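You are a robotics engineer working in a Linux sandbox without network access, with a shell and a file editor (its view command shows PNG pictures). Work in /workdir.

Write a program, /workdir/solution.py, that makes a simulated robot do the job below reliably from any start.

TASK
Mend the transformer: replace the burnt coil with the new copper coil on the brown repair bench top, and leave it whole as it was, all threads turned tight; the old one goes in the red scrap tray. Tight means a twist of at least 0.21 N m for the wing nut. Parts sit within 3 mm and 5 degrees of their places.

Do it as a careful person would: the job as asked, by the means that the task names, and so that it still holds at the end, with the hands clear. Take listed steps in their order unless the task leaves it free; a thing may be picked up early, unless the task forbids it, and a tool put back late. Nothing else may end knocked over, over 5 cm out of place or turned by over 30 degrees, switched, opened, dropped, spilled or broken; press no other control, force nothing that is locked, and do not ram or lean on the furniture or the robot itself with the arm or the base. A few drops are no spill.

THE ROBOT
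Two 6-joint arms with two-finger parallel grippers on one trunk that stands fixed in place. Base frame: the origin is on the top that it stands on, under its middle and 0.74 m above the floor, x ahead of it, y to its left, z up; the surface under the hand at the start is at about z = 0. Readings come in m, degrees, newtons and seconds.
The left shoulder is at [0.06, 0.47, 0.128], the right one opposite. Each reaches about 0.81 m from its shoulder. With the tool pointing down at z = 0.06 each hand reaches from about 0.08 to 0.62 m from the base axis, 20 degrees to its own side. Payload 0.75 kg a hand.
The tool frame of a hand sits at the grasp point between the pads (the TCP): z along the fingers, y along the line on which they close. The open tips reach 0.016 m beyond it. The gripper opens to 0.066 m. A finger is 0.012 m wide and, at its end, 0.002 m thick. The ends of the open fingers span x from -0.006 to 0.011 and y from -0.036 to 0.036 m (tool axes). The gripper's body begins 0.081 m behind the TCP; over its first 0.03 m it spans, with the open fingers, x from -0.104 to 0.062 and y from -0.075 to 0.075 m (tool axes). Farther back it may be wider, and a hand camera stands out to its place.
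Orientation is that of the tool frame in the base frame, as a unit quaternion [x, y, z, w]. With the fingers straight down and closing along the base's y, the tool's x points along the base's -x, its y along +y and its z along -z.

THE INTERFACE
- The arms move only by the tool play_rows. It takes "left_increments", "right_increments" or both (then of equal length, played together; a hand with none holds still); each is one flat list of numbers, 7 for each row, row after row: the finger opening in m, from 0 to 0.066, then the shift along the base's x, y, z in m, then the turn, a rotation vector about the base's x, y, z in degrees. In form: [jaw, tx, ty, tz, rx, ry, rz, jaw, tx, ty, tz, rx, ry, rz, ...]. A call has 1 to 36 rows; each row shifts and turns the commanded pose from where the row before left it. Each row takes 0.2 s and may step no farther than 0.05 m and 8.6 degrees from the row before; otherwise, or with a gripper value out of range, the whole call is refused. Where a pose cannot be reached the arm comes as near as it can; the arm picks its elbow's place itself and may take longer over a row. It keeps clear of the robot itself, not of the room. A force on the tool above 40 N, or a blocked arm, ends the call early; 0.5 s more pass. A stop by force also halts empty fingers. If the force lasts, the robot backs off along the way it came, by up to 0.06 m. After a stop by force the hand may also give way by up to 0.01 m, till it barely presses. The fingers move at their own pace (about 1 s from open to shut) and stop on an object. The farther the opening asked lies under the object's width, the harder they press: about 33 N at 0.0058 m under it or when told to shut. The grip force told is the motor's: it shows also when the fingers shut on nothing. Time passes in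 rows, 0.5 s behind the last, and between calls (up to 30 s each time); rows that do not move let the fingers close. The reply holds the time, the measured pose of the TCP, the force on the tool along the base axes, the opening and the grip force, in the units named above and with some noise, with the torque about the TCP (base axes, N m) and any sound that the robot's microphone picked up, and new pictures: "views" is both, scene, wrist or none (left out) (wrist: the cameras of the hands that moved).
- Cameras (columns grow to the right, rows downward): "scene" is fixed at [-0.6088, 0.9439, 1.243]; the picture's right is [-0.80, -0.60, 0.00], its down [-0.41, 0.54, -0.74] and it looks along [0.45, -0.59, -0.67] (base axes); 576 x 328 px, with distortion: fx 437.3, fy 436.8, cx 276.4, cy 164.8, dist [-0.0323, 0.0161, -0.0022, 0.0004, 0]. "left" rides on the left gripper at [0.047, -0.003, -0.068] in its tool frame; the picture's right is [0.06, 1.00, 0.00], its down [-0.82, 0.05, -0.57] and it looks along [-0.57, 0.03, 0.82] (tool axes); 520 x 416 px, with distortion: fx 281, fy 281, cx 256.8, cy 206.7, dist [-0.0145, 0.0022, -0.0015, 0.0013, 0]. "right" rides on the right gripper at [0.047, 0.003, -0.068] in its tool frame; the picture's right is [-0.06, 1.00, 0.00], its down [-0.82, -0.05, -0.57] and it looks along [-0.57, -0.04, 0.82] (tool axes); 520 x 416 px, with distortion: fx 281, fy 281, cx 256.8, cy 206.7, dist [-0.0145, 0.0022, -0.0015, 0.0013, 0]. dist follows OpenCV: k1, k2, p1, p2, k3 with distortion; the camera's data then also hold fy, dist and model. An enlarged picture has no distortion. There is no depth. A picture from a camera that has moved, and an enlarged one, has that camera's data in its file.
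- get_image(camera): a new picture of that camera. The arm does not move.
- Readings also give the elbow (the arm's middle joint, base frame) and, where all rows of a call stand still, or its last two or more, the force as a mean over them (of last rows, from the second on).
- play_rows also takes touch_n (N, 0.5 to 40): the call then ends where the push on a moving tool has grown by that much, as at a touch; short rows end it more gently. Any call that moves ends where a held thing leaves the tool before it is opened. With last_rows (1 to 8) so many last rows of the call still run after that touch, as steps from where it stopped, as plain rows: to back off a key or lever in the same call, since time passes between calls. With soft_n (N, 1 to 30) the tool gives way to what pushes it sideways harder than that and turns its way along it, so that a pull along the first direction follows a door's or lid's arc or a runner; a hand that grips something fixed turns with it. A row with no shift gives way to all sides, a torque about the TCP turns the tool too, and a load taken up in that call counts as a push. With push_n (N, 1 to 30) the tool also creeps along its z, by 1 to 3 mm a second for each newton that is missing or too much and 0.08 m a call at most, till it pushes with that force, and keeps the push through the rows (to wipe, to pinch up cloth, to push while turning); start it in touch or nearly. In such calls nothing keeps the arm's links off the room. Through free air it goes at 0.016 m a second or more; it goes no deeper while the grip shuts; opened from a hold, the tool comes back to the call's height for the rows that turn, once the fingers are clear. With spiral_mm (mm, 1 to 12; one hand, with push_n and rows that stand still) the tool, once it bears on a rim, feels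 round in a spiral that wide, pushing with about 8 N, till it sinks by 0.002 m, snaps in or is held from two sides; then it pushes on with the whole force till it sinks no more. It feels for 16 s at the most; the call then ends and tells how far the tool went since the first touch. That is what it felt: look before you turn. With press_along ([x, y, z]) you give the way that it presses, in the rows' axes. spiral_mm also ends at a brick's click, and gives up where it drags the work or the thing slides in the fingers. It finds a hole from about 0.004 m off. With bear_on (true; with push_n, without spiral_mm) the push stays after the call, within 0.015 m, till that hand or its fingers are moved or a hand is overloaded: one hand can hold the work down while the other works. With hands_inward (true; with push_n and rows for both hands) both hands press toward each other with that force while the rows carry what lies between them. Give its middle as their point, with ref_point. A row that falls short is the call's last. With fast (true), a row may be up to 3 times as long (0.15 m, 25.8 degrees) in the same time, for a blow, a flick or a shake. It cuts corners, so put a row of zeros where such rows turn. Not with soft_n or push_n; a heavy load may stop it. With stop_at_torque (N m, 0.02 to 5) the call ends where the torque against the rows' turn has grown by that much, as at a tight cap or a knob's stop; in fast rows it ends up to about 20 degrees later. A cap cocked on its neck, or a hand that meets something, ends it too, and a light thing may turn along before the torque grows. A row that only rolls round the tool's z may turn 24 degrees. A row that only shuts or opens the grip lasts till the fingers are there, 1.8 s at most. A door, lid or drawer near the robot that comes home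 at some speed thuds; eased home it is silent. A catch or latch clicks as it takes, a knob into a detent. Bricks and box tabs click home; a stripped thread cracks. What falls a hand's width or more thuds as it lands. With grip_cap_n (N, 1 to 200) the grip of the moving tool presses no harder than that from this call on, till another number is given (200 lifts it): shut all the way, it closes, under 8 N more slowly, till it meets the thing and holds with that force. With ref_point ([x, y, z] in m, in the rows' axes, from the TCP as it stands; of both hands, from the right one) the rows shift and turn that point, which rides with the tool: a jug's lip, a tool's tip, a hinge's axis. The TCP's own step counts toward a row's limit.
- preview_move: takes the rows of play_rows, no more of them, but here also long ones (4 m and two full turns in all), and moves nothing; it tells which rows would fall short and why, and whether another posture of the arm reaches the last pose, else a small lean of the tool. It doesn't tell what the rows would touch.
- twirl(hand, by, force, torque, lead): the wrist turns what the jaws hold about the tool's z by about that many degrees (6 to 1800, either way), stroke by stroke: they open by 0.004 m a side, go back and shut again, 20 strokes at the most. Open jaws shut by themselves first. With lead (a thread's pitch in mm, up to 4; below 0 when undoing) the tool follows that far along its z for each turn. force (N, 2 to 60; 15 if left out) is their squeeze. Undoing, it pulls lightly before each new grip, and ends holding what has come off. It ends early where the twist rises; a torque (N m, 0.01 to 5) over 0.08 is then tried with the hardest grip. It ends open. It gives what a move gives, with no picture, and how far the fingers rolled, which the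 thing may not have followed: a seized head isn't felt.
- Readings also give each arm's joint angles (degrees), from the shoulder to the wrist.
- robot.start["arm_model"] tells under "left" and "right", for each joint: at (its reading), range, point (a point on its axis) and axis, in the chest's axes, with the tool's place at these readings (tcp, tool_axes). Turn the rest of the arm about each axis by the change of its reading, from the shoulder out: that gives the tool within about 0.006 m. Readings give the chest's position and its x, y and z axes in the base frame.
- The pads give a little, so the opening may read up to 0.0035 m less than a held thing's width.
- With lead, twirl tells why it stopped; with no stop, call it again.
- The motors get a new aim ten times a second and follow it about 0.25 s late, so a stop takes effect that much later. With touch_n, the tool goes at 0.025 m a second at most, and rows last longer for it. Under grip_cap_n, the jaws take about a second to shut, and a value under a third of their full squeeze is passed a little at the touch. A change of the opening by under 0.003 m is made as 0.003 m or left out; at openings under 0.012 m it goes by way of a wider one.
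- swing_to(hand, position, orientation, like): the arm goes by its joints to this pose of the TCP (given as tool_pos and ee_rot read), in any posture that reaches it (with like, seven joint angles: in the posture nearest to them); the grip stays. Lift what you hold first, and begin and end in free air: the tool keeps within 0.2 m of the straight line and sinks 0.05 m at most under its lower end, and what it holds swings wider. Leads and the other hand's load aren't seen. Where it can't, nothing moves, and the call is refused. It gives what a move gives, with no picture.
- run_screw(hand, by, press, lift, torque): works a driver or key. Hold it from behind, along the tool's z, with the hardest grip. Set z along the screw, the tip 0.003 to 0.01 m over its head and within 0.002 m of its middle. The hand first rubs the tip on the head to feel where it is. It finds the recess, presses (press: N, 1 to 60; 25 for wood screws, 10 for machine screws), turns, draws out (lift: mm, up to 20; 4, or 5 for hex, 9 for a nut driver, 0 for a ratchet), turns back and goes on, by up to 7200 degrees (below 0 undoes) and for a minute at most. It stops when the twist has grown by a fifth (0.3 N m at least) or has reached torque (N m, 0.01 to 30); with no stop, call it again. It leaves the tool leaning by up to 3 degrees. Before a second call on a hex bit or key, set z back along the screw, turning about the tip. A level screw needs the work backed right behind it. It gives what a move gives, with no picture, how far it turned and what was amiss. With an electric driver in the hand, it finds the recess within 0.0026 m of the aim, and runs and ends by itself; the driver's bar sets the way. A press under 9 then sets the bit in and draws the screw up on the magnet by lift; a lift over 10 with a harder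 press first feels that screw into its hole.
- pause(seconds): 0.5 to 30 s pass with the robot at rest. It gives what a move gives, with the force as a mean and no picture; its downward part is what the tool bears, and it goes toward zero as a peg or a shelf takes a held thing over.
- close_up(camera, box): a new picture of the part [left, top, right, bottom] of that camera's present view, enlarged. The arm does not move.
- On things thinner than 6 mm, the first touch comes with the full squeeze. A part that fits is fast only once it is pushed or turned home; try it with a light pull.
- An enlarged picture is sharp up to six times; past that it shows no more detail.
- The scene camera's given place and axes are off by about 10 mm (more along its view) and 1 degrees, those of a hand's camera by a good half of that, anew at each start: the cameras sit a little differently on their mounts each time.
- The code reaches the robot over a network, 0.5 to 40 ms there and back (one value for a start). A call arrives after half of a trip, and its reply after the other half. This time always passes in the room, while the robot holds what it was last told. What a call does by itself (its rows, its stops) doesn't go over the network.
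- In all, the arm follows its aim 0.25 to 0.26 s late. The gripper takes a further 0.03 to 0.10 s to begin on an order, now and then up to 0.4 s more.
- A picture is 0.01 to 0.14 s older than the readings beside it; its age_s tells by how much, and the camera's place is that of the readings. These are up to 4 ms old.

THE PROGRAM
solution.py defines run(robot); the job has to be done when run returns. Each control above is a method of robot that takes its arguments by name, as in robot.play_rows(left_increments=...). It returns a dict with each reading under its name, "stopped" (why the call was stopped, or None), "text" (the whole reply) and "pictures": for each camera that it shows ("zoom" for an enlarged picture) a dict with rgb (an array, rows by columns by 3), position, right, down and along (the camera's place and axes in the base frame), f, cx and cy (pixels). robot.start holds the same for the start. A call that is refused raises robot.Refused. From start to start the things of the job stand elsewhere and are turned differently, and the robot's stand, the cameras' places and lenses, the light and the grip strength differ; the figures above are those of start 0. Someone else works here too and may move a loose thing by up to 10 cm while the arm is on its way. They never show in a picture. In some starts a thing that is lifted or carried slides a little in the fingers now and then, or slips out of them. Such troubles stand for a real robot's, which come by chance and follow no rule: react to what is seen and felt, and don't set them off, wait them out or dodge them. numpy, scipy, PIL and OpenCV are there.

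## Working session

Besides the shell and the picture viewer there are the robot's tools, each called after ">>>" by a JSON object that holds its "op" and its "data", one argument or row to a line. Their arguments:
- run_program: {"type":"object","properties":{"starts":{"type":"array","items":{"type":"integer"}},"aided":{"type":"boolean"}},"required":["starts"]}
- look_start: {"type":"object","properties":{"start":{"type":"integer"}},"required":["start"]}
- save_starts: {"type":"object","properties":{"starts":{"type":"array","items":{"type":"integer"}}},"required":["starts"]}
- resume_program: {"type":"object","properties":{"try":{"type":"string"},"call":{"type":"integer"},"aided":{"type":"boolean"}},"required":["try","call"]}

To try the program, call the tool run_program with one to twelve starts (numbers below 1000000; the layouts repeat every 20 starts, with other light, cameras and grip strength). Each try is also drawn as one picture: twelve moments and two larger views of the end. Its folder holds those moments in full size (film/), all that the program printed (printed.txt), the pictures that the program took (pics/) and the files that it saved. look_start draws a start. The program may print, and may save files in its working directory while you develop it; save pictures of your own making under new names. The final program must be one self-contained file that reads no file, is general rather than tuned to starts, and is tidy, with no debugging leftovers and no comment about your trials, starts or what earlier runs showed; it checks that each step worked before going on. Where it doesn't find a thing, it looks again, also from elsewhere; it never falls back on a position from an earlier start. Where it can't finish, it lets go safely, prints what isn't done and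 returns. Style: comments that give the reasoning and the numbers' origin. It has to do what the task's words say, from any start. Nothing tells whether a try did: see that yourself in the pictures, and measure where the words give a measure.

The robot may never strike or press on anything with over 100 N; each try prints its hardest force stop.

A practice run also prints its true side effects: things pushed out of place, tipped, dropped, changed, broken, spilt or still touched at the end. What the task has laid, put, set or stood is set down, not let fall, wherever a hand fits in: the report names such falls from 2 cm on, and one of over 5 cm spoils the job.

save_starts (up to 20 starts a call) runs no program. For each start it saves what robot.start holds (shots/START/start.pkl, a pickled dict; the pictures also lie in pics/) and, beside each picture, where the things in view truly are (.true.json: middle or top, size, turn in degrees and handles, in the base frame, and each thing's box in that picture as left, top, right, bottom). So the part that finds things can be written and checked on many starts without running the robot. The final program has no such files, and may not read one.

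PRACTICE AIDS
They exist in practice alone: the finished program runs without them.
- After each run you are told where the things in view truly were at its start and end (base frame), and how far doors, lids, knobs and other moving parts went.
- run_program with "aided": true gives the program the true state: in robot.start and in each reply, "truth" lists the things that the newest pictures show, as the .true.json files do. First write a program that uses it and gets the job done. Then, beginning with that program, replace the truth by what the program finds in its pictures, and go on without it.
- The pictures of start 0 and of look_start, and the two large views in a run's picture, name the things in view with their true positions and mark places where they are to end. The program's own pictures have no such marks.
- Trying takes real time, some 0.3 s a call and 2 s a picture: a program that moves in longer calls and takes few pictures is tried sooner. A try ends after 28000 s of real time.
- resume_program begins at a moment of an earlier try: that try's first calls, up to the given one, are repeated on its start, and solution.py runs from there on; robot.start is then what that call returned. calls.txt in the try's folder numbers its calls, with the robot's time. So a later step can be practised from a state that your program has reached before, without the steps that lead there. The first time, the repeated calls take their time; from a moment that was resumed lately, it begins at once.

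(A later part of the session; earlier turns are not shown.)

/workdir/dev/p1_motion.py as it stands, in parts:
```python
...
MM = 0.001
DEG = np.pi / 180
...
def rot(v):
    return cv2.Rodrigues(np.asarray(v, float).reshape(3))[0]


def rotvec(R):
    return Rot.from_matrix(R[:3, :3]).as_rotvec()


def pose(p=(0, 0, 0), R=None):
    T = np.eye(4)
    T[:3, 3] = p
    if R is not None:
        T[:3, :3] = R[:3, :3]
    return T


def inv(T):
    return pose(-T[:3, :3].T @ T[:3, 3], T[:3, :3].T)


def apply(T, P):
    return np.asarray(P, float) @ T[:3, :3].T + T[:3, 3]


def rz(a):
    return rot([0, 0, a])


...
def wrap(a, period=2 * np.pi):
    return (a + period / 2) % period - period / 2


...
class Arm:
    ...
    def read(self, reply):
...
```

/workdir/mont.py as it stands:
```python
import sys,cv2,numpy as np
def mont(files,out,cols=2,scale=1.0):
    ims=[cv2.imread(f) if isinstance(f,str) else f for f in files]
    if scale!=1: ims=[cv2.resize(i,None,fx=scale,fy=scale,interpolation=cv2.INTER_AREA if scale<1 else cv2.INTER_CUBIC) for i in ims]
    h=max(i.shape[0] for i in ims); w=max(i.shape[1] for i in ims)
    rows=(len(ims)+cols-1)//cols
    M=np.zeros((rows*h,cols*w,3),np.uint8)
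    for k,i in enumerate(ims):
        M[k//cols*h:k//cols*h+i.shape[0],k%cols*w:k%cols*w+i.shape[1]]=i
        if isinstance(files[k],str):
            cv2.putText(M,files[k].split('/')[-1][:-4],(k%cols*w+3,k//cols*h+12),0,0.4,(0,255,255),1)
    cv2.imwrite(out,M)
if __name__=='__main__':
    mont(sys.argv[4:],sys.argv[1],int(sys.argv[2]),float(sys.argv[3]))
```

View /workdir/pics/a.png

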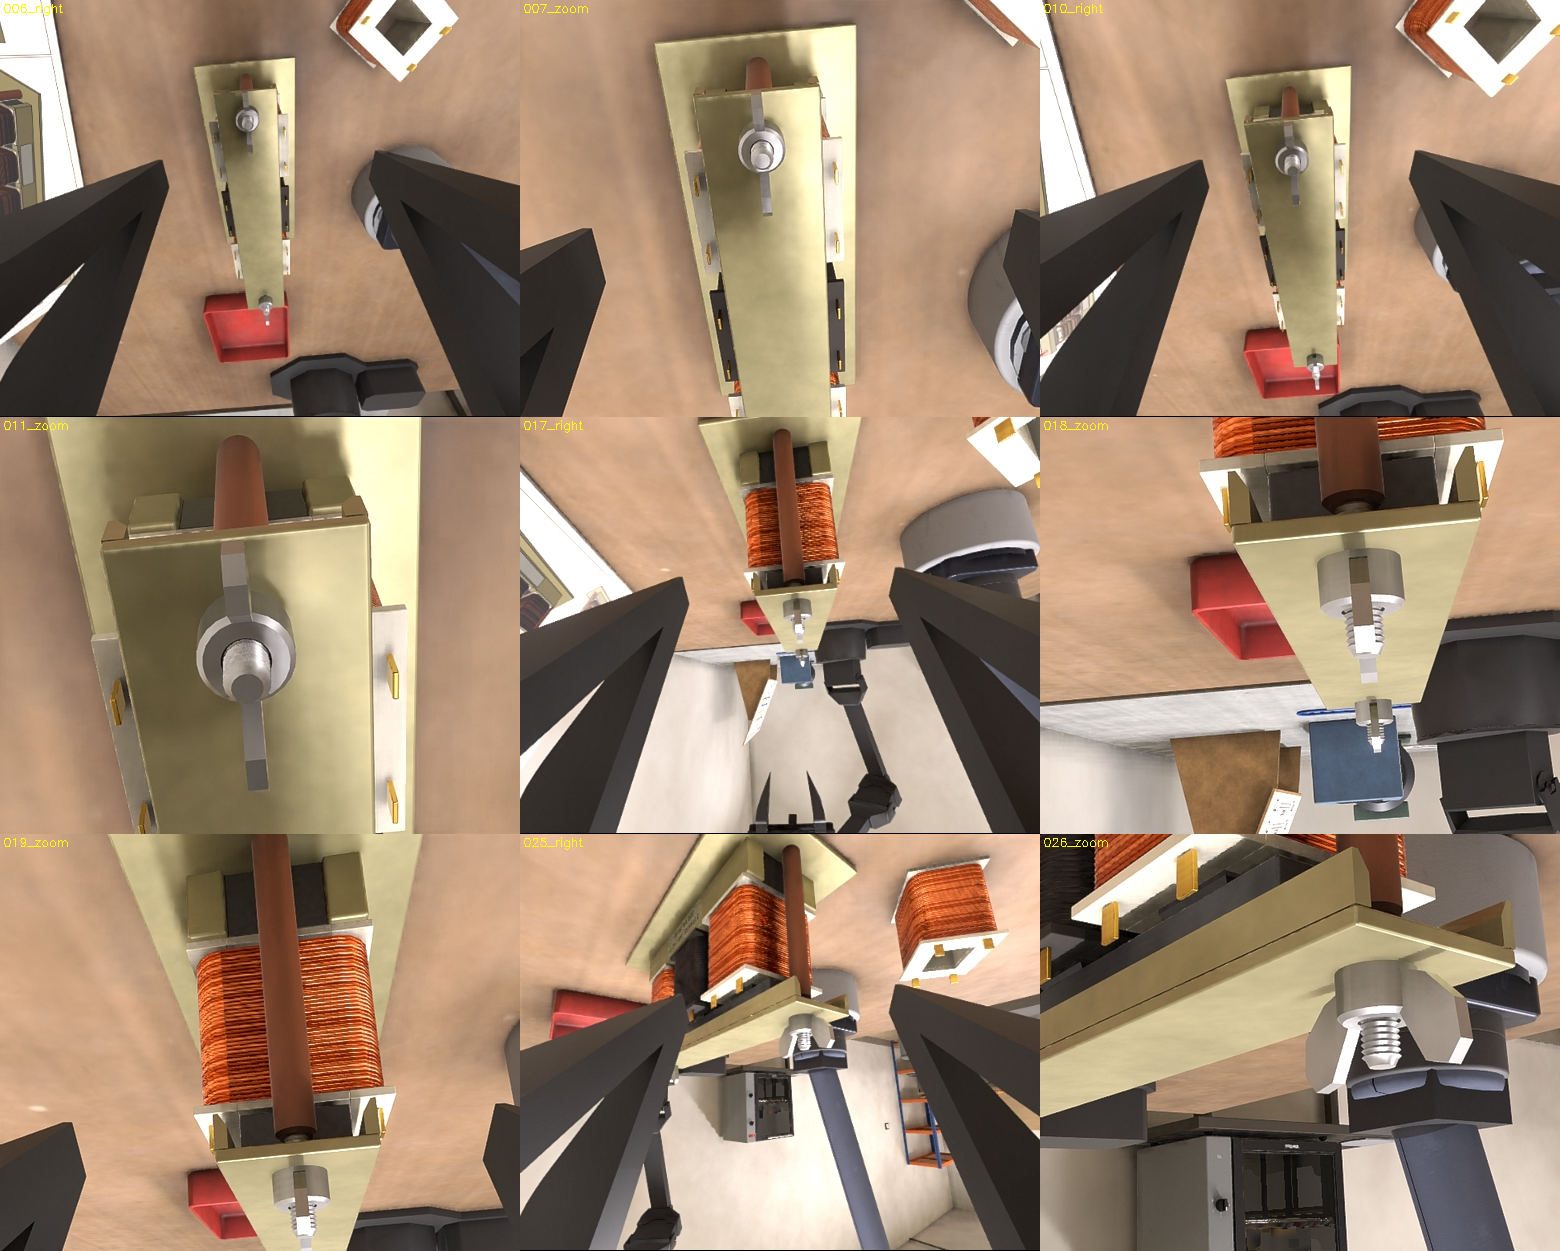

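View /workdir/pics/b.png

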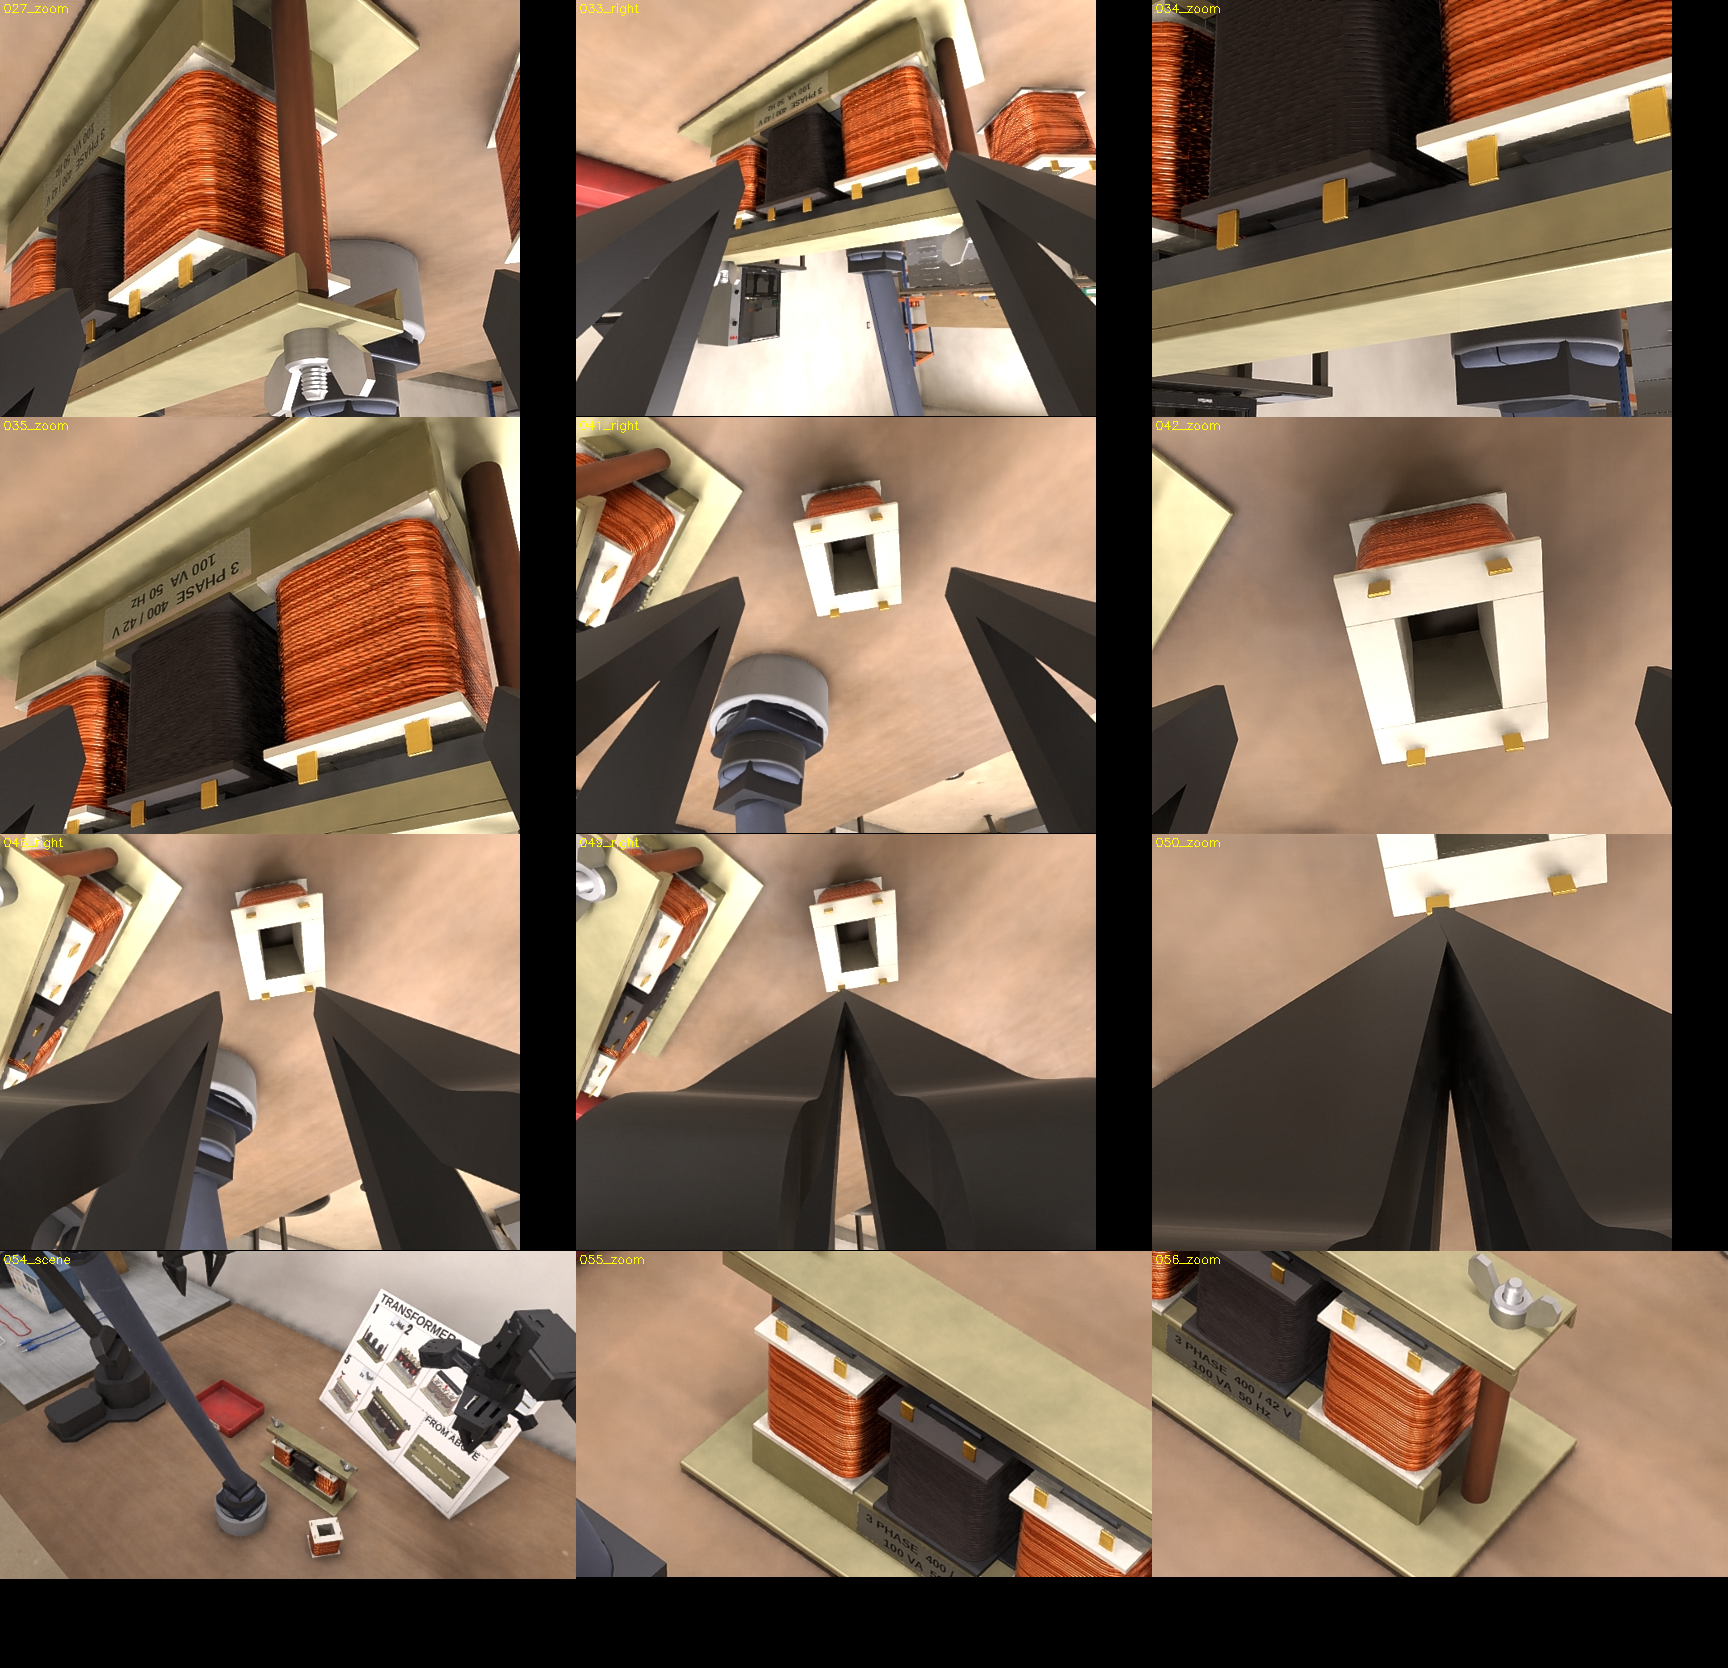

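```bash
cd /workdir; cat > dev/p2_vision.py <<'EOF'


# ---------------------------------------------------------------- shapes

class Shape:
    """A rigid thing as convex solids (they hide what lies behind) and points on its edges."""

    def __init__(self):
        self.solids = []
        self.edges = np.zeros((0, 14))

    def line(self, a, b, n1, n2, smooth=False, spacing=0.5 * MM):
        a, b = np.asarray(a, float), np.asarray(b, float)
        length = np.linalg.norm(b - a)
        n = max(1, int(round(length / spacing)))
        at = a + np.outer((np.arange(n) + 0.5) / n, b - a)
        rest = np.r_[(b - a) / length, n1, n2, smooth, length / n]
        self.edges = np.vstack([self.edges, np.hstack([at, np.tile(rest, (n, 1))])])
        return self

    def prism(self, outline, z0, z1, T=np.eye(4), smooth=False, edges='tbs', taper=1.0):
        """A convex outline (counter-clockwise, mm) drawn out from z0 to z1 (mm)."""
        low = np.c_[outline, np.full(len(outline), z0)] * MM
        high = np.c_[np.asarray(outline) * taper, np.full(len(outline), z1)] * MM
        sides = np.cross(np.roll(low, -1, 0) - low, high - low)
        sides /= np.linalg.norm(sides, axis=1)[:, None]
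        up = np.array([0.0, 0.0, 1.0])
        part = Shape()
        for k in range(len(low)):
            nxt = (k + 1) % len(low)
            if 't' in edges:
                part.line(high[k], high[nxt], up, sides[k])
            if 'b' in edges:
                part.line(low[k], low[nxt], -up, sides[k])
            if 's' in edges:
                part.line(low[k], high[k], sides[k - 1], sides[k], smooth)
        normals = np.vstack([sides, up, -up])
        part.solids.append(np.c_[normals, np.sum(normals * np.vstack([low, high[0], low[0]]), 1)])
        return self.add(part, T)

    def box(self, x, y, z, **options):
        return self.prism([(x[0], y[0]), (x[1], y[0]), (x[1], y[1]), (x[0], y[1])], *z, **options)

    def round(self, radius, z0, z1, **options):
        a = np.arange(24) * np.pi / 12
        return self.prism(radius * np.c_[np.cos(a), np.sin(a)], z0, z1, smooth=True, **options)

    def add(self, other, T=np.eye(4), edges=True):
        R = T[:3, :3]
        for planes in other.solids:
            normals = planes[:, :3] @ R.T
            self.solids.append(np.c_[normals, planes[:, 3] + normals @ T[:3, 3]])
        if edges:
            e = other.edges
            self.edges = np.vstack([self.edges, np.hstack(
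                [apply(T, e[:, :3]), e[:, 3:6] @ R.T, e[:, 6:9] @ R.T, e[:, 9:12] @ R.T, e[:, 12:]])])
        return self

    def hides(self, eye, P, grow=-0.15 * MM):
        """Which of the points P lie behind one of the solids, seen from eye."""
        hidden = np.zeros(len(P), bool)
        for planes in self.solids:
            outside = planes[:, :3] @ eye - planes[:, 3] - grow
            rate = (P - eye) @ planes[:, :3].T
            t = -outside / np.where(np.abs(rate) < 1e-12, 1e-12, rate)
            enter = np.where(rate < 0, t, 0).max(1)
            leave = np.where(rate >= 0, t, 1).min(1)
            hidden |= np.maximum(enter, 0) < np.minimum(leave, 1)
        return hidden


# ---------------------------------------------------------------- pictures

class View:
    """A picture without distortion, and the pose T of its camera."""

    def __init__(self, picture):
        self.f, self.c = picture['f'], np.array([picture['cx'], picture['cy']])
        rgb = np.ascontiguousarray(picture['rgb'], np.uint8)
        if picture.get('dist') is not None:
            K = np.array([[self.f, 0, self.c[0]], [0, picture.get('fy', self.f), self.c[1]], [0, 0, 1]])
            square = np.array([[self.f, 0, self.c[0]], [0, self.f, self.c[1]], [0, 0, 1]])
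            maps = cv2.initUndistortRectifyMap(K, np.array(picture['dist'], float), None, square,
                                               rgb.shape[1::-1], cv2.CV_32FC1)
            rgb = cv2.remap(rgb, *maps, cv2.INTER_CUBIC, borderMode=cv2.BORDER_REPLICATE)
        self.rgb = rgb
        self.size = np.array(rgb.shape[1::-1])
        axes = np.array([picture['right'], picture['down'], picture['along']], float).T
        self.T = pose(picture['position'], Rot.from_matrix(axes).as_matrix())
        self.smooth = cv2.GaussianBlur(rgb.astype(np.float32), (0, 0), 0.7)
        self.cover = Shape()
        self._maps = None

    def project(self, P):
        C = (np.asarray(P, float) - self.T[:3, 3]) @ self.T[:3, :3]
        return self.f * C[..., :2] / np.maximum(C[..., 2:], 1e-3) + self.c

    def inside(self, uv, margin=3):
        return np.all((uv > margin) & (uv < self.size - 1 - margin), -1)

    def on_level(self, uv, z):
        """Where the rays through these pixels meet the level z."""
        uv = np.asarray(uv, float)
        rays = np.concatenate([(uv - self.c) / self.f, np.ones(uv.shape[:-1] + (1,))], -1) @ self.T[:3, :3].T
        return self.T[:3, 3] + rays * ((z - self.T[2, 3]) / np.minimum(rays[..., 2:], -1e-3))

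    def distance_maps(self):
        """For each of 12 directions, the distance to the nearest edge that runs that way."""
        if self._maps is None:
            image = np.log(cv2.GaussianBlur(self.smooth, (0, 0), 0.7) + 25)
            gx, gy = cv2.Sobel(image, -1, 1, 0) / 8, cv2.Sobel(image, -1, 0, 1) / 8
            pick = np.argmax(gx ** 2 + gy ** 2, 2)[..., None]
            gx, gy = (np.take_along_axis(g, pick, 2)[..., 0] for g in (gx, gy))
            edge = cv2.Canny((gx * 4000).astype(np.int16), (gy * 4000).astype(np.int16),
                             0.012 * 4000, 0.03 * 4000, L2gradient=True) > 0
            angle = np.arctan2(gy, gx)
            self._maps = np.array([cv2.distanceTransform(
                np.uint8(~(edge & (np.abs(wrap(angle - k * np.pi / 12, np.pi)) < 14 * DEG))),
                cv2.DIST_L2, 3) for k in range(12)]).clip(0, 100)
        return self._maps

    def outline(self, shape, T, most=500, clip=True):
        """Points on the edges of the shape at T that this view shows, evenly spread."""
        e = shape.edges
        eye = apply(inv(T), self.T[:3, 3])
        ray = eye - e[:, :3]
        ray /= np.linalg.norm(ray, axis=1)[:, None]
        face1, face2 = np.sum(ray * e[:, 6:9], 1) > 0, np.sum(ray * e[:, 9:12], 1) > 0
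        e = e[np.where(e[:, 12] > 0, face1 != face2, face1 | face2)]
        P = apply(T, e[:, :3])
        uv = self.project(P)
        keep = (self.inside(uv) if clip else True) & ((P - self.T[:3, 3]) @ self.T[:3, 2] > 0.02)
        pixels = np.linalg.norm(self.project(P + e[:, 3:6] @ T[:3, :3].T * e[:, 13:]) - uv, axis=1) * keep
        step = max(2.5, pixels.sum() / (2 * most))
        e = e[np.diff(np.floor(np.r_[0, np.cumsum(pixels)] / step)) > 0]
        e = e[~shape.hides(eye, e[:, :3])]
        e = e[~self.cover.hides(self.T[:3, 3], apply(T, e[:, :3]), grow=0.3 * MM)]
        return e[:, :3], e[:, 3:6]

    def normals(self, P, D):
        uv = self.project(P)
        along = self.project(P + 0.1 * MM * D) - uv
        along /= np.linalg.norm(along, axis=-1, keepdims=True) + 1e-12
        return uv, np.stack([-along[..., 1], along[..., 0]], -1)

    def steps_across(self, uv, normal, reach):
        """The strongest colour steps across each edge point: offsets (pixels) and merits (0 to 1)."""
        s = np.arange(-reach - 2, reach + 3, dtype=np.float32)
        along = np.c_[normal[:, 1], -normal[:, 0]]
        profile = 0
        for t in (-1.5, 0, 1.5):
            at = ((uv + t * along)[:, None] + s[None, :, None] * normal[:, None]).astype(np.float32)
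            profile = profile + cv2.remap(self.smooth, at[..., 0], at[..., 1], cv2.INTER_LINEAR,
                                          borderMode=cv2.BORDER_REPLICATE) / 3
        slope = np.linalg.norm(profile[:, 2:] - profile[:, :-2], axis=2) / 2
        left, mid, right = slope[:, :-2], slope[:, 1:-1], slope[:, 2:]
        contrast = mid / (profile[:, 2:-2].mean(2) + 40)
        merit = np.where((mid > left) & (mid >= right), contrast ** 2 / (contrast ** 2 + 0.05 ** 2), 0)
        offset = s[2:-2] + 0.5 * (left - right) / np.minimum(left - 2 * mid + right, -1e-6)
        top = np.argsort(-merit, 1)[:, :4]
        merit = np.take_along_axis(merit, top, 1)
        return np.where(merit > 0, np.take_along_axis(offset, top, 1), 0), merit


class Fit:
    """The pose of a shape that best lays its edges on those of some views.

    The pose is the guess, shifted and turned about the pivot; spread gives the doubt about
    these six numbers (base axes), as standard deviations or as a covariance.
    """

    def __init__(self, shape, views, guess, spread, pivot=None):
        self.shape, self.views, self.guess = shape, views, guess
        self.pivot = guess[:3, 3] if pivot is None else np.asarray(pivot, float)
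        spread = np.asarray(spread, float)
        self.prior = np.diag(spread ** 2) if spread.ndim == 1 else spread
        self.weight = np.linalg.inv(self.prior)
        self.x = np.zeros(6)
        self.cov, self.match, self.count = self.prior, 0.0, 0

    def at(self, x):
        R = rot(x[3:])
        return pose(self.pivot + x[:3] - R @ self.pivot, R) @ self.guess

    @property
    def T(self):
        return self.at(self.x)

    def search(self, number=1500, keep=3):
        """A swarm of poses, drawn from the doubt and bred toward the picture's edges."""
        rng = np.random.default_rng(0)
        root = np.linalg.cholesky(self.prior)
        sets = []
        for view in self.views:
            P, D = view.outline(self.shape, self.guess, most=220 // len(self.views))
            if len(P) > 5:
                P, D = apply(self.guess, P), D @ self.guess[:3, :3].T
                sets.append((view, P - self.pivot, D))
        if not sets:
            return self

        def cost(X, cut):
            R = Rot.from_rotvec(X[:, 3:]).as_matrix().transpose(0, 2, 1)
            total = []
            for view, P, D in sets:
                uv, normal = view.normals(P @ R + (self.pivot + X[:, None, :3]), D @ R)
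                bins = np.round(np.arctan2(normal[..., 1], normal[..., 0]) * 12 / np.pi).astype(int) % 12
                pixel = np.clip(np.round(uv), 0, view.size - 1).astype(int)
                d = np.minimum(view.distance_maps()[bins, pixel[..., 1], pixel[..., 0]] / cut, 1)
                total.append(np.where(view.inside(uv, 0), d, 0.8))
            return np.hstack(total).mean(1) + 0.002 * np.sum(X @ self.weight * X, 1)

        X = rng.normal(size=(number, 6)) @ root.T
        view, P, D = sets[0]
        blur = np.median(np.linalg.norm(view.project(P.mean(0) @ Rot.from_rotvec(X[:, 3:]).as_matrix().transpose(0, 2, 1)
                                                     + self.pivot + X[:, :3]) - view.project(P.mean(0) + self.pivot), axis=1))
        cut = max(0.35 * blur, 5.0)
        for _ in range(7):
            best = X[np.argsort(cost(X, cut))[:30]]
            mix = best[rng.integers(30, size=(3, number // 3))]
            X = np.vstack([best, mix[0] + 0.5 * (mix[1] - mix[2]) * rng.uniform(0.2, 1.2, (number // 3, 1))
                           + 0.04 * rng.normal(size=(number // 3, 6)) @ root.T])
            cut = max(0.7 * cut, 3.0)
        results = []
        for x in X[np.argsort(cost(X, 3.0))[:keep * 8:8]]:
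            self.x = x
            self.refine()
            results.append((self.match - 0.002 * self.x @ self.weight @ self.x, len(results),
                            self.x, self.cov, self.match, self.count))
        self.x, self.cov, self.match, self.count = max(results)[2:]
        return self

    def refine(self, widths=(3.0, 1.5, 0.9)):
        """Gauss-Newton on the edge offsets; each point leans to the steps near it."""
        for width in widths:
            rows, offsets, merits = [], [], []
            T = self.T
            for view in self.views:
                P, D = view.outline(self.shape, T)
                if len(P) == 0:
                    continue
                P = apply(T, P)
                uv, normal = view.normals(P, D @ T[:3, :3].T)
                offset, merit = view.steps_across(uv, normal, int(3 * width + 1))
                depth = (P - view.T[:3, 3]) @ view.T[:3, 2]
                g = np.c_[normal * view.f, -np.sum(normal * (uv - view.c), 1)] / depth[:, None] @ view.T[:3, :3].T
                rows.append(np.c_[g, np.cross(P - self.pivot - self.x[:3], g)])
                offsets.append(offset)
                merits.append(merit)
            if not rows:
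                self.match, self.count = 0.0, 0
                return self
            A, offset, merit = np.vstack(rows), np.vstack(offsets), np.vstack(merits)
            # Neighbouring points err alike, so all together count as some 60 at the most.
            worth = min(0.3, 60 / len(A)) / max(0.6, 0.6 * width) ** 2
            dx = np.zeros(6)
            for _ in range(8):
                like = merit * np.exp(-0.5 * ((offset - (A @ dx)[:, None]) / width) ** 2)
                share = like / (like.sum(1, keepdims=True) + 0.15)
                H = worth * (A.T * share.sum(1)) @ A + self.weight
                dx = np.linalg.solve(H, worth * A.T @ np.sum(share * offset, 1) - self.weight @ self.x)
            self.x = np.r_[self.x[:3] + dx[:3], rotvec(rot(dx[3:]) @ rot(self.x[3:]))]
            self.cov, self.count = np.linalg.inv(H), len(A)
            self.match = float(np.mean(np.max(
                merit * np.exp(-0.5 * ((offset - (A @ dx)[:, None]) / 1.2) ** 2), 1)))
        return self
EOF
cat > dev/model0.py <<'EOF'
DIM=dict(base_t=4,base_l=100,base_w=42,cl_l=78,cl_w=24,cl_i=14,fl=2.5,coil_h=52,coil_x=23,coil_y=26,lug_x=13,lug_y=23,lug_w=2.5,lug_t=0.5,
  bore_x=12,bore_y=15,ch_l=100,ch_w=17.5,ch_top=99,ch_bot=88,sl_r=4.5,sl_top=94,hub_r=6.5,hub_h=7,wind_x=21.5,wind_y=24.5,wind_r=7,coil_z=26,stud_top=114,stud_r=3,tip_h=1.5,tip_r=1.7,wing_t=1.5)
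def rounded(x,y,r):
    return [(sx*(x-r)+r*np.cos(a),sy*(y-r)+r*np.sin(a)) for k,(sx,sy) in enumerate(((1,1),(-1,1),(-1,-1),(1,-1))) for a in (k+np.arange(5)/4)*np.pi/2]
def at(x,y=0,z=0): return pose(np.array([x,y,z])*MM)
def coil(d):
    s=Shape(); X=(-d['coil_x'],d['coil_x']);Y=(-d['coil_y'],d['coil_y']);h=d['coil_h']
    s.box(X,Y,(0,d['fl'])).box(X,Y,(h-d['fl'],h)).prism(rounded(d['wind_x'],d['wind_y'],d['wind_r']),d['fl'],h-d['fl'],smooth=True,edges='s')
    b=[np.array([a*d['bore_x'],c*d['bore_y'],h])*MM for a,c in ((1,1),(-1,1),(-1,-1),(1,-1))]
    for k in range(4): s.line(b[k-1],b[k],(0,0,1),(0,0,1))
    for a in (-1,1):
        for c in (-1,1): s.box((-d['lug_w'],d['lug_w']),(-d['lug_t'],d['lug_t']),(h,59),T=at(a*d['lug_x'],c*d['lug_y']),edges='ts')
    return s
def whole(d):
    s=Shape().box((-d['base_l'],d['base_l']),(-d['base_w'],d['base_w']),(0,d['base_t']))
    s.box((-d['cl_l'],d['cl_l']),(d['cl_i'],d['cl_w']),(d['base_t'],d['coil_z'])).box((-d['cl_l'],d['cl_l']),(-d['cl_w'],-d['cl_i']),(d['base_t'],d['coil_z'])).box((-77,77),(-14,14),(4,26),edges='')
    c=coil(d)
    for x in (-55,0,55): s.add(c,at(x,0,d['coil_z']))
    s.box((-80,80),(-14,14),(80,96))
    s.box((-d['ch_l'],d['ch_l']),(-d['ch_w'],d['ch_w']),(96,d['ch_top']),edges='ts')
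    for y in ((15,d['ch_w']),(-d['ch_w'],-15)): s.box((-d['ch_l'],d['ch_l']),y,(d['ch_bot'],96),edges='bs')
    for x in (-86,86):
        s.round(d['sl_r'],d['base_t'],d['sl_top'],T=at(x)).round(d['hub_r'],d['ch_top'],d['ch_top']+d['hub_h'],T=at(x))
        s.round(d['stud_r'],106,d['stud_top']-d['tip_h'],T=at(x),edges='s').round(d['stud_r'],d['stud_top']-d['tip_h'],d['stud_top'],T=at(x),taper=d['tip_r']/d['stud_r'],edges='ts')
        for a in (0,np.pi):
            s.prism([(5,1),(12,3),(16.5,10),(15.5,16),(11,17),(5,7)],-d['wing_t'],d['wing_t'],T=at(x,0,99)@pose(R=rz(a)@rot([np.pi/2,0,0])),edges='')
    return s
EOF
cat > dev/util.py <<'EOF'
import sys,pickle,json,glob,time,os
sys.path.insert(0,'/workdir')
from mont import mont
np.set_printoptions(precision=2,suppress=True,linewidth=200)
def loadpic(f):
    p=json.load(open(f[:-4]+'.json')); p['rgb']=cv2.imread(f)[:,:,::-1]; return p
def draw(view,items,k=2):
    im=cv2.resize(view.rgb[:,:,::-1],None,fx=k,fy=k,interpolation=cv2.INTER_CUBIC)
    for i,(shape,T) in enumerate(items):
        P,D=view.outline(shape,T,most=900)
        for u in view.project(apply(T,P)): cv2.circle(im,tuple(np.round(((u+0.5)*k-0.5)*16).astype(int)),12,[(255,0,0),(0,255,0),(255,0,255),(0,255,255)][i%4],-1,cv2.LINE_AA,4)
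    return im
EOF
cat > dev/t1.py <<'EOF'
for f in ('p1_motion','p2_vision','model0','util'): exec(open(f'dev/{f}.py').read())
S=whole(DIM); T0=pose([0.155,-0.04,0],rz(-np.pi/2))
log=pickle.load(open('runs/007_start3/log.pkl','rb'))
files=sorted(glob.glob('runs/007_start3/pics/*.png'))[3:]
ents=[e for e in log[1:] if e[2]['pictures']]
groups=[]
for f,e in zip(files,ents):
    if 'zoom' in f: groups[-1][0].append(View(loadpic(f)))
    else: groups.append([[View(loadpic(f))],f])
ims=[];out=[]
for vs,f in groups:
    if '046' in f or '049' in f or '041' in f: continue
    t=time.time()
    piv=apply(vs[0].T,[0,0,0.083]) if 'scene' not in f else None
    F=Fit(S,vs[:1],T0,[0.01]*3+[(3 if piv is not None else 1)*DEG]*3,piv).search(); m=F.match
    F.views=vs; F.refine((4,2,1.2,0.9))
    print(f,F.x[:3]*1000,F.x[3:]/DEG,'%.2f %.2f'%(m,F.match),np.sqrt(np.diag(F.cov))/np.r_[[MM]*3,[DEG]*3],'%.1fs'%(time.time()-t))
    ims.append(draw(vs[0],[(S,F.T)],1)); out.append((f,F.T))
pickle.dump(out,open('dev/t1.pkl','wb'))
mont(ims,'pics/a.png',3)
EOF
python3 dev/t1.py
```

```text
runs/007_start3/pics/006_right.png [ 0.21 -1.2   2.43] [-1.31 -1.92  1.87] 0.77 0.75 [0.17 0.22 0.29 0.09 0.08 0.06] 0.5s
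runs/007_start3/pics/010_right.png [-0.64 -0.71  4.03] [-1.62 -2.    2.15] 0.72 0.68 [0.06 0.08 0.15 0.06 0.04 0.05] 0.4s
runs/007_start3/pics/017_right.png [-6.27 -2.47  0.49] [-1.74 -1.66  2.89] 0.69 0.64 [0.08 0.18 0.09 0.06 0.05 0.06] 0.6s
runs/007_start3/pics/025_right.png [-2.23 -7.19 -0.97] [-1.33 -1.51  2.81] 0.65 0.64 [0.16 0.13 0.09 0.06 0.08 0.08] 0.7s
runs/007_start3/pics/033_right.png [-0.06 -7.03 -0.99] [-1.22 -1.54  2.63] 0.64 0.65 [0.15 0.12 0.08 0.05 0.09 0.09] 0.6s
runs/007_start3/pics/054_scene.png [-9.86  1.12 -4.61] [ 0.35  0.63 -0.51] 0.74 0.74 [0.49 0.39 0.8  0.1  0.1  0.09] 0.5s
```

View /workdir/pics/a.png

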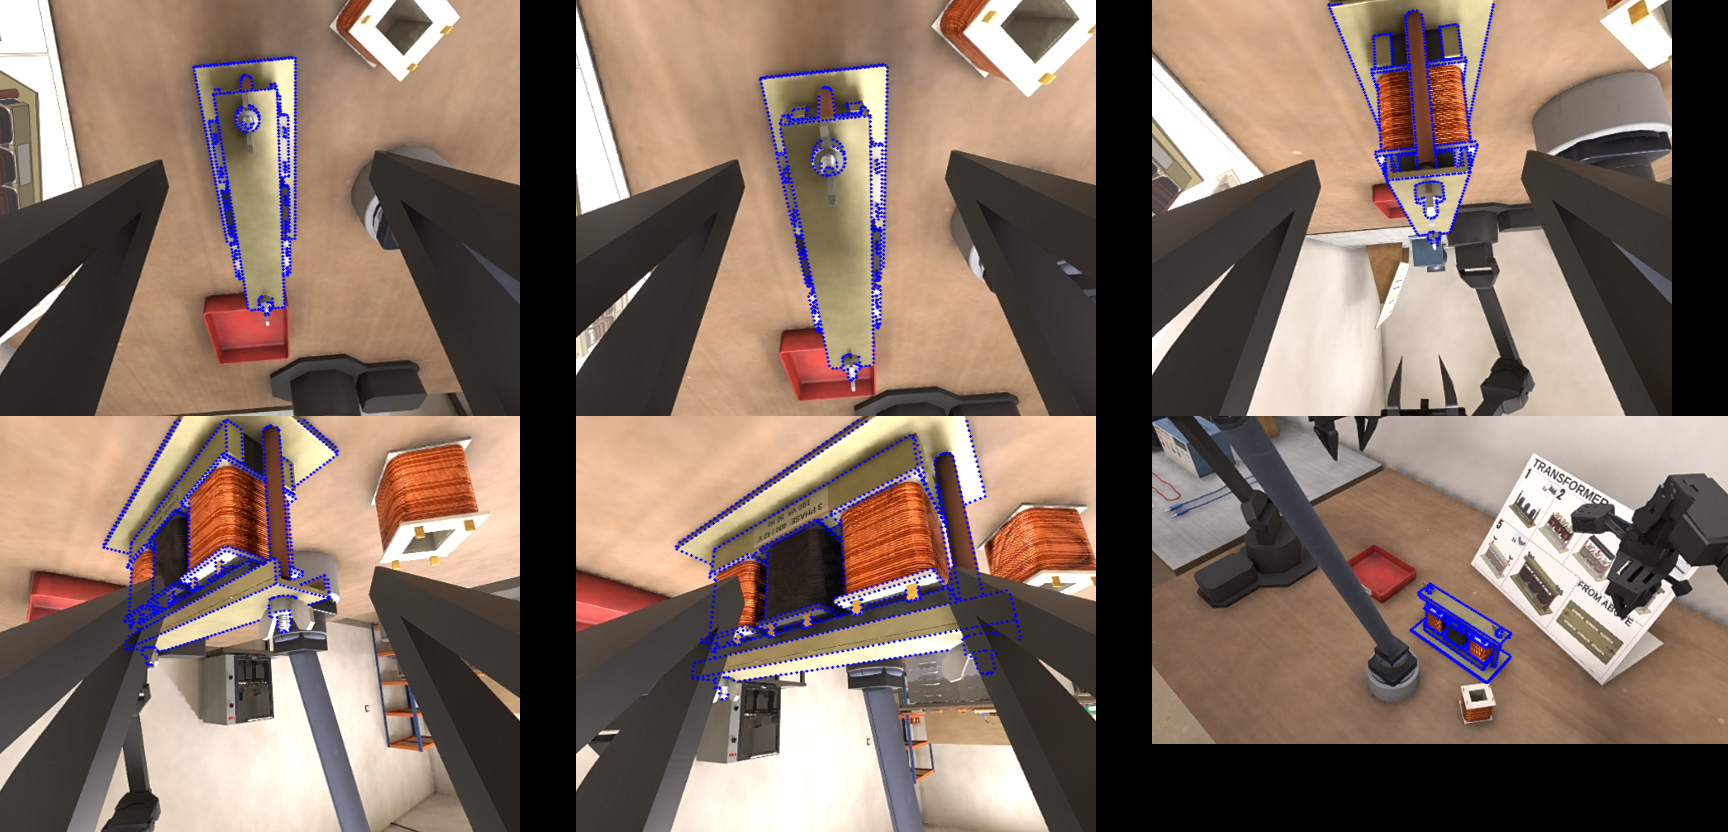

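```bash
cd /workdir; cat > dev/t2.py <<'EOF'
for f in ('p1_motion','p2_vision','model0','util'): exec(open(f'dev/{f}.py').read())
poses=dict(pickle.load(open('dev/t1.pkl','rb')))
files=sorted(glob.glob('runs/007_start3/pics/*.png'))[3:]
groups=[]
for f in files:
    if 'zoom' in f: groups[-1][0].append(View(loadpic(f)))
    else: groups.append([[View(loadpic(f))],f])
groups=[[vs,poses[f]] for vs,f in groups if f in poses]
def score(d):
    S=whole(d); tot=0
    for vs,T in groups:
        for v in vs[1:]:
            P,D=v.outline(S,T,most=3000)
            uv,n=v.normals(apply(T,P),D@T[:3,:3].T); o,m=v.steps_across(uv,n,5)
            tot+=np.sum(np.max(m*np.exp(-0.5*(o/1.0)**2),1)-0.3)
    return tot
d=dict(DIM)
for it in range(3):
    for k in d:
        if k in ('wing_t','bore_x','bore_y','base_l','base_w'): continue
        st=np.array([-2,-1,-.5,0,.5,1,2]) if it==0 else np.array([-.5,-.25,0,.25,.5])
        st=[s for s in st if d[k]+s>0.2]
        sc=[score({**d,k:d[k]+s}) for s in st]
        d[k]+=st[int(np.argmax(sc))]
    S=whole(d)
    for g in groups:
        F=Fit(S,g[0],g[1],[0.01]*3+[0.05]*3).refine(); g[1]=F.T
    print(score(d),{k:float(v) for k,v in d.items()},flush=True)
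mont([draw(v,[(S,T)],1.5) for vs,T in groups[1:5] for v in vs[1:]][:6],'pics/a.png',3)
EOF
time python3 dev/t2.py
```

```text
6695.2925 {'base_t': 4.0, 'base_l': 100.0, 'base_w': 42.0, 'cl_l': 80.0, 'cl_w': 24.0, 'cl_i': 14.5, 'fl': 2.5, 'coil_h': 52.0, 'coil_x': 23.0, 'coil_y': 26.0, 'lug_x': 13.0, 'lug_y': 23.0, 'lug_w': 2.5, 'lug_t': 0.5, 'bore_x': 12.0, 'bore_y': 15.0, 'ch_l': 100.0, 'ch_w': 17.5, 'ch_top': 99.0, 'ch_bot': 88.0, 'sl_r': 5.0, 'sl_top': 92.0, 'hub_r': 6.5, 'hub_h': 7.0, 'wind_x': 21.5, 'wind_y': 24.5, 'wind_r': 7.0, 'coil_z': 26.0, 'stud_top': 114.0, 'stud_r': 3.0, 'tip_h': 1.5, 'tip_r': 2.2, 'wing_t': 1.5}
6963.462 {'base_t': 4.25, 'base_l': 100.0, 'base_w': 42.0, 'cl_l': 80.0, 'cl_w': 24.25, 'cl_i': 14.5, 'fl': 2.25, 'coil_h': 52.0, 'coil_x': 23.0, 'coil_y': 26.0, 'lug_x': 13.0, 'lug_y': 23.0, 'lug_w': 2.5, 'lug_t': 0.5, 'bore_x': 12.0, 'bore_y': 15.0, 'ch_l': 100.0, 'ch_w': 17.5, 'ch_top': 99.0, 'ch_bot': 88.0, 'sl_r': 5.0, 'sl_top': 92.25, 'hub_r': 6.5, 'hub_h': 7.25, 'wind_x': 21.75, 'wind_y': 24.5, 'wind_r': 7.25, 'coil_z': 26.0, 'stud_top': 114.0, 'stud_r': 2.75, 'tip_h': 2.0, 'tip_r': 1.9500000000000002, 'wing_t': 1.5}
7082.34 {'base_t': 4.5, 'base_l': 100.0, 'base_w': 42.0, 'cl_l': 80.0, 'cl_w': 24.5, 'cl_i': 14.5, 'fl': 2.25, 'coil_h': 52.0, 'coil_x': 23.0, 'coil_y': 26.0, 'lug_x': 13.0, 'lug_y': 23.0, 'lug_w': 2.5, 'lug_t': 0.5, 'bore_x': 12.0, 'bore_y': 15.0, 'ch_l': 100.0, 'ch_w': 17.5, 'ch_top': 99.0, 'ch_bot': 88.0, 'sl_r': 5.0, 'sl_top': 92.25, 'hub_r': 6.5, 'hub_h': 7.25, 'wind_x': 21.75, 'wind_y': 24.75, 'wind_r': 7.5, 'coil_z': 26.0, 'stud_top': 114.25, 'stud_r': 3.0, 'tip_h': 1.75, 'tip_r': 1.9500000000000002, 'wing_t': 1.5}
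real	3m35.389s
user	3m6.436s
sys	0m0.296s
```

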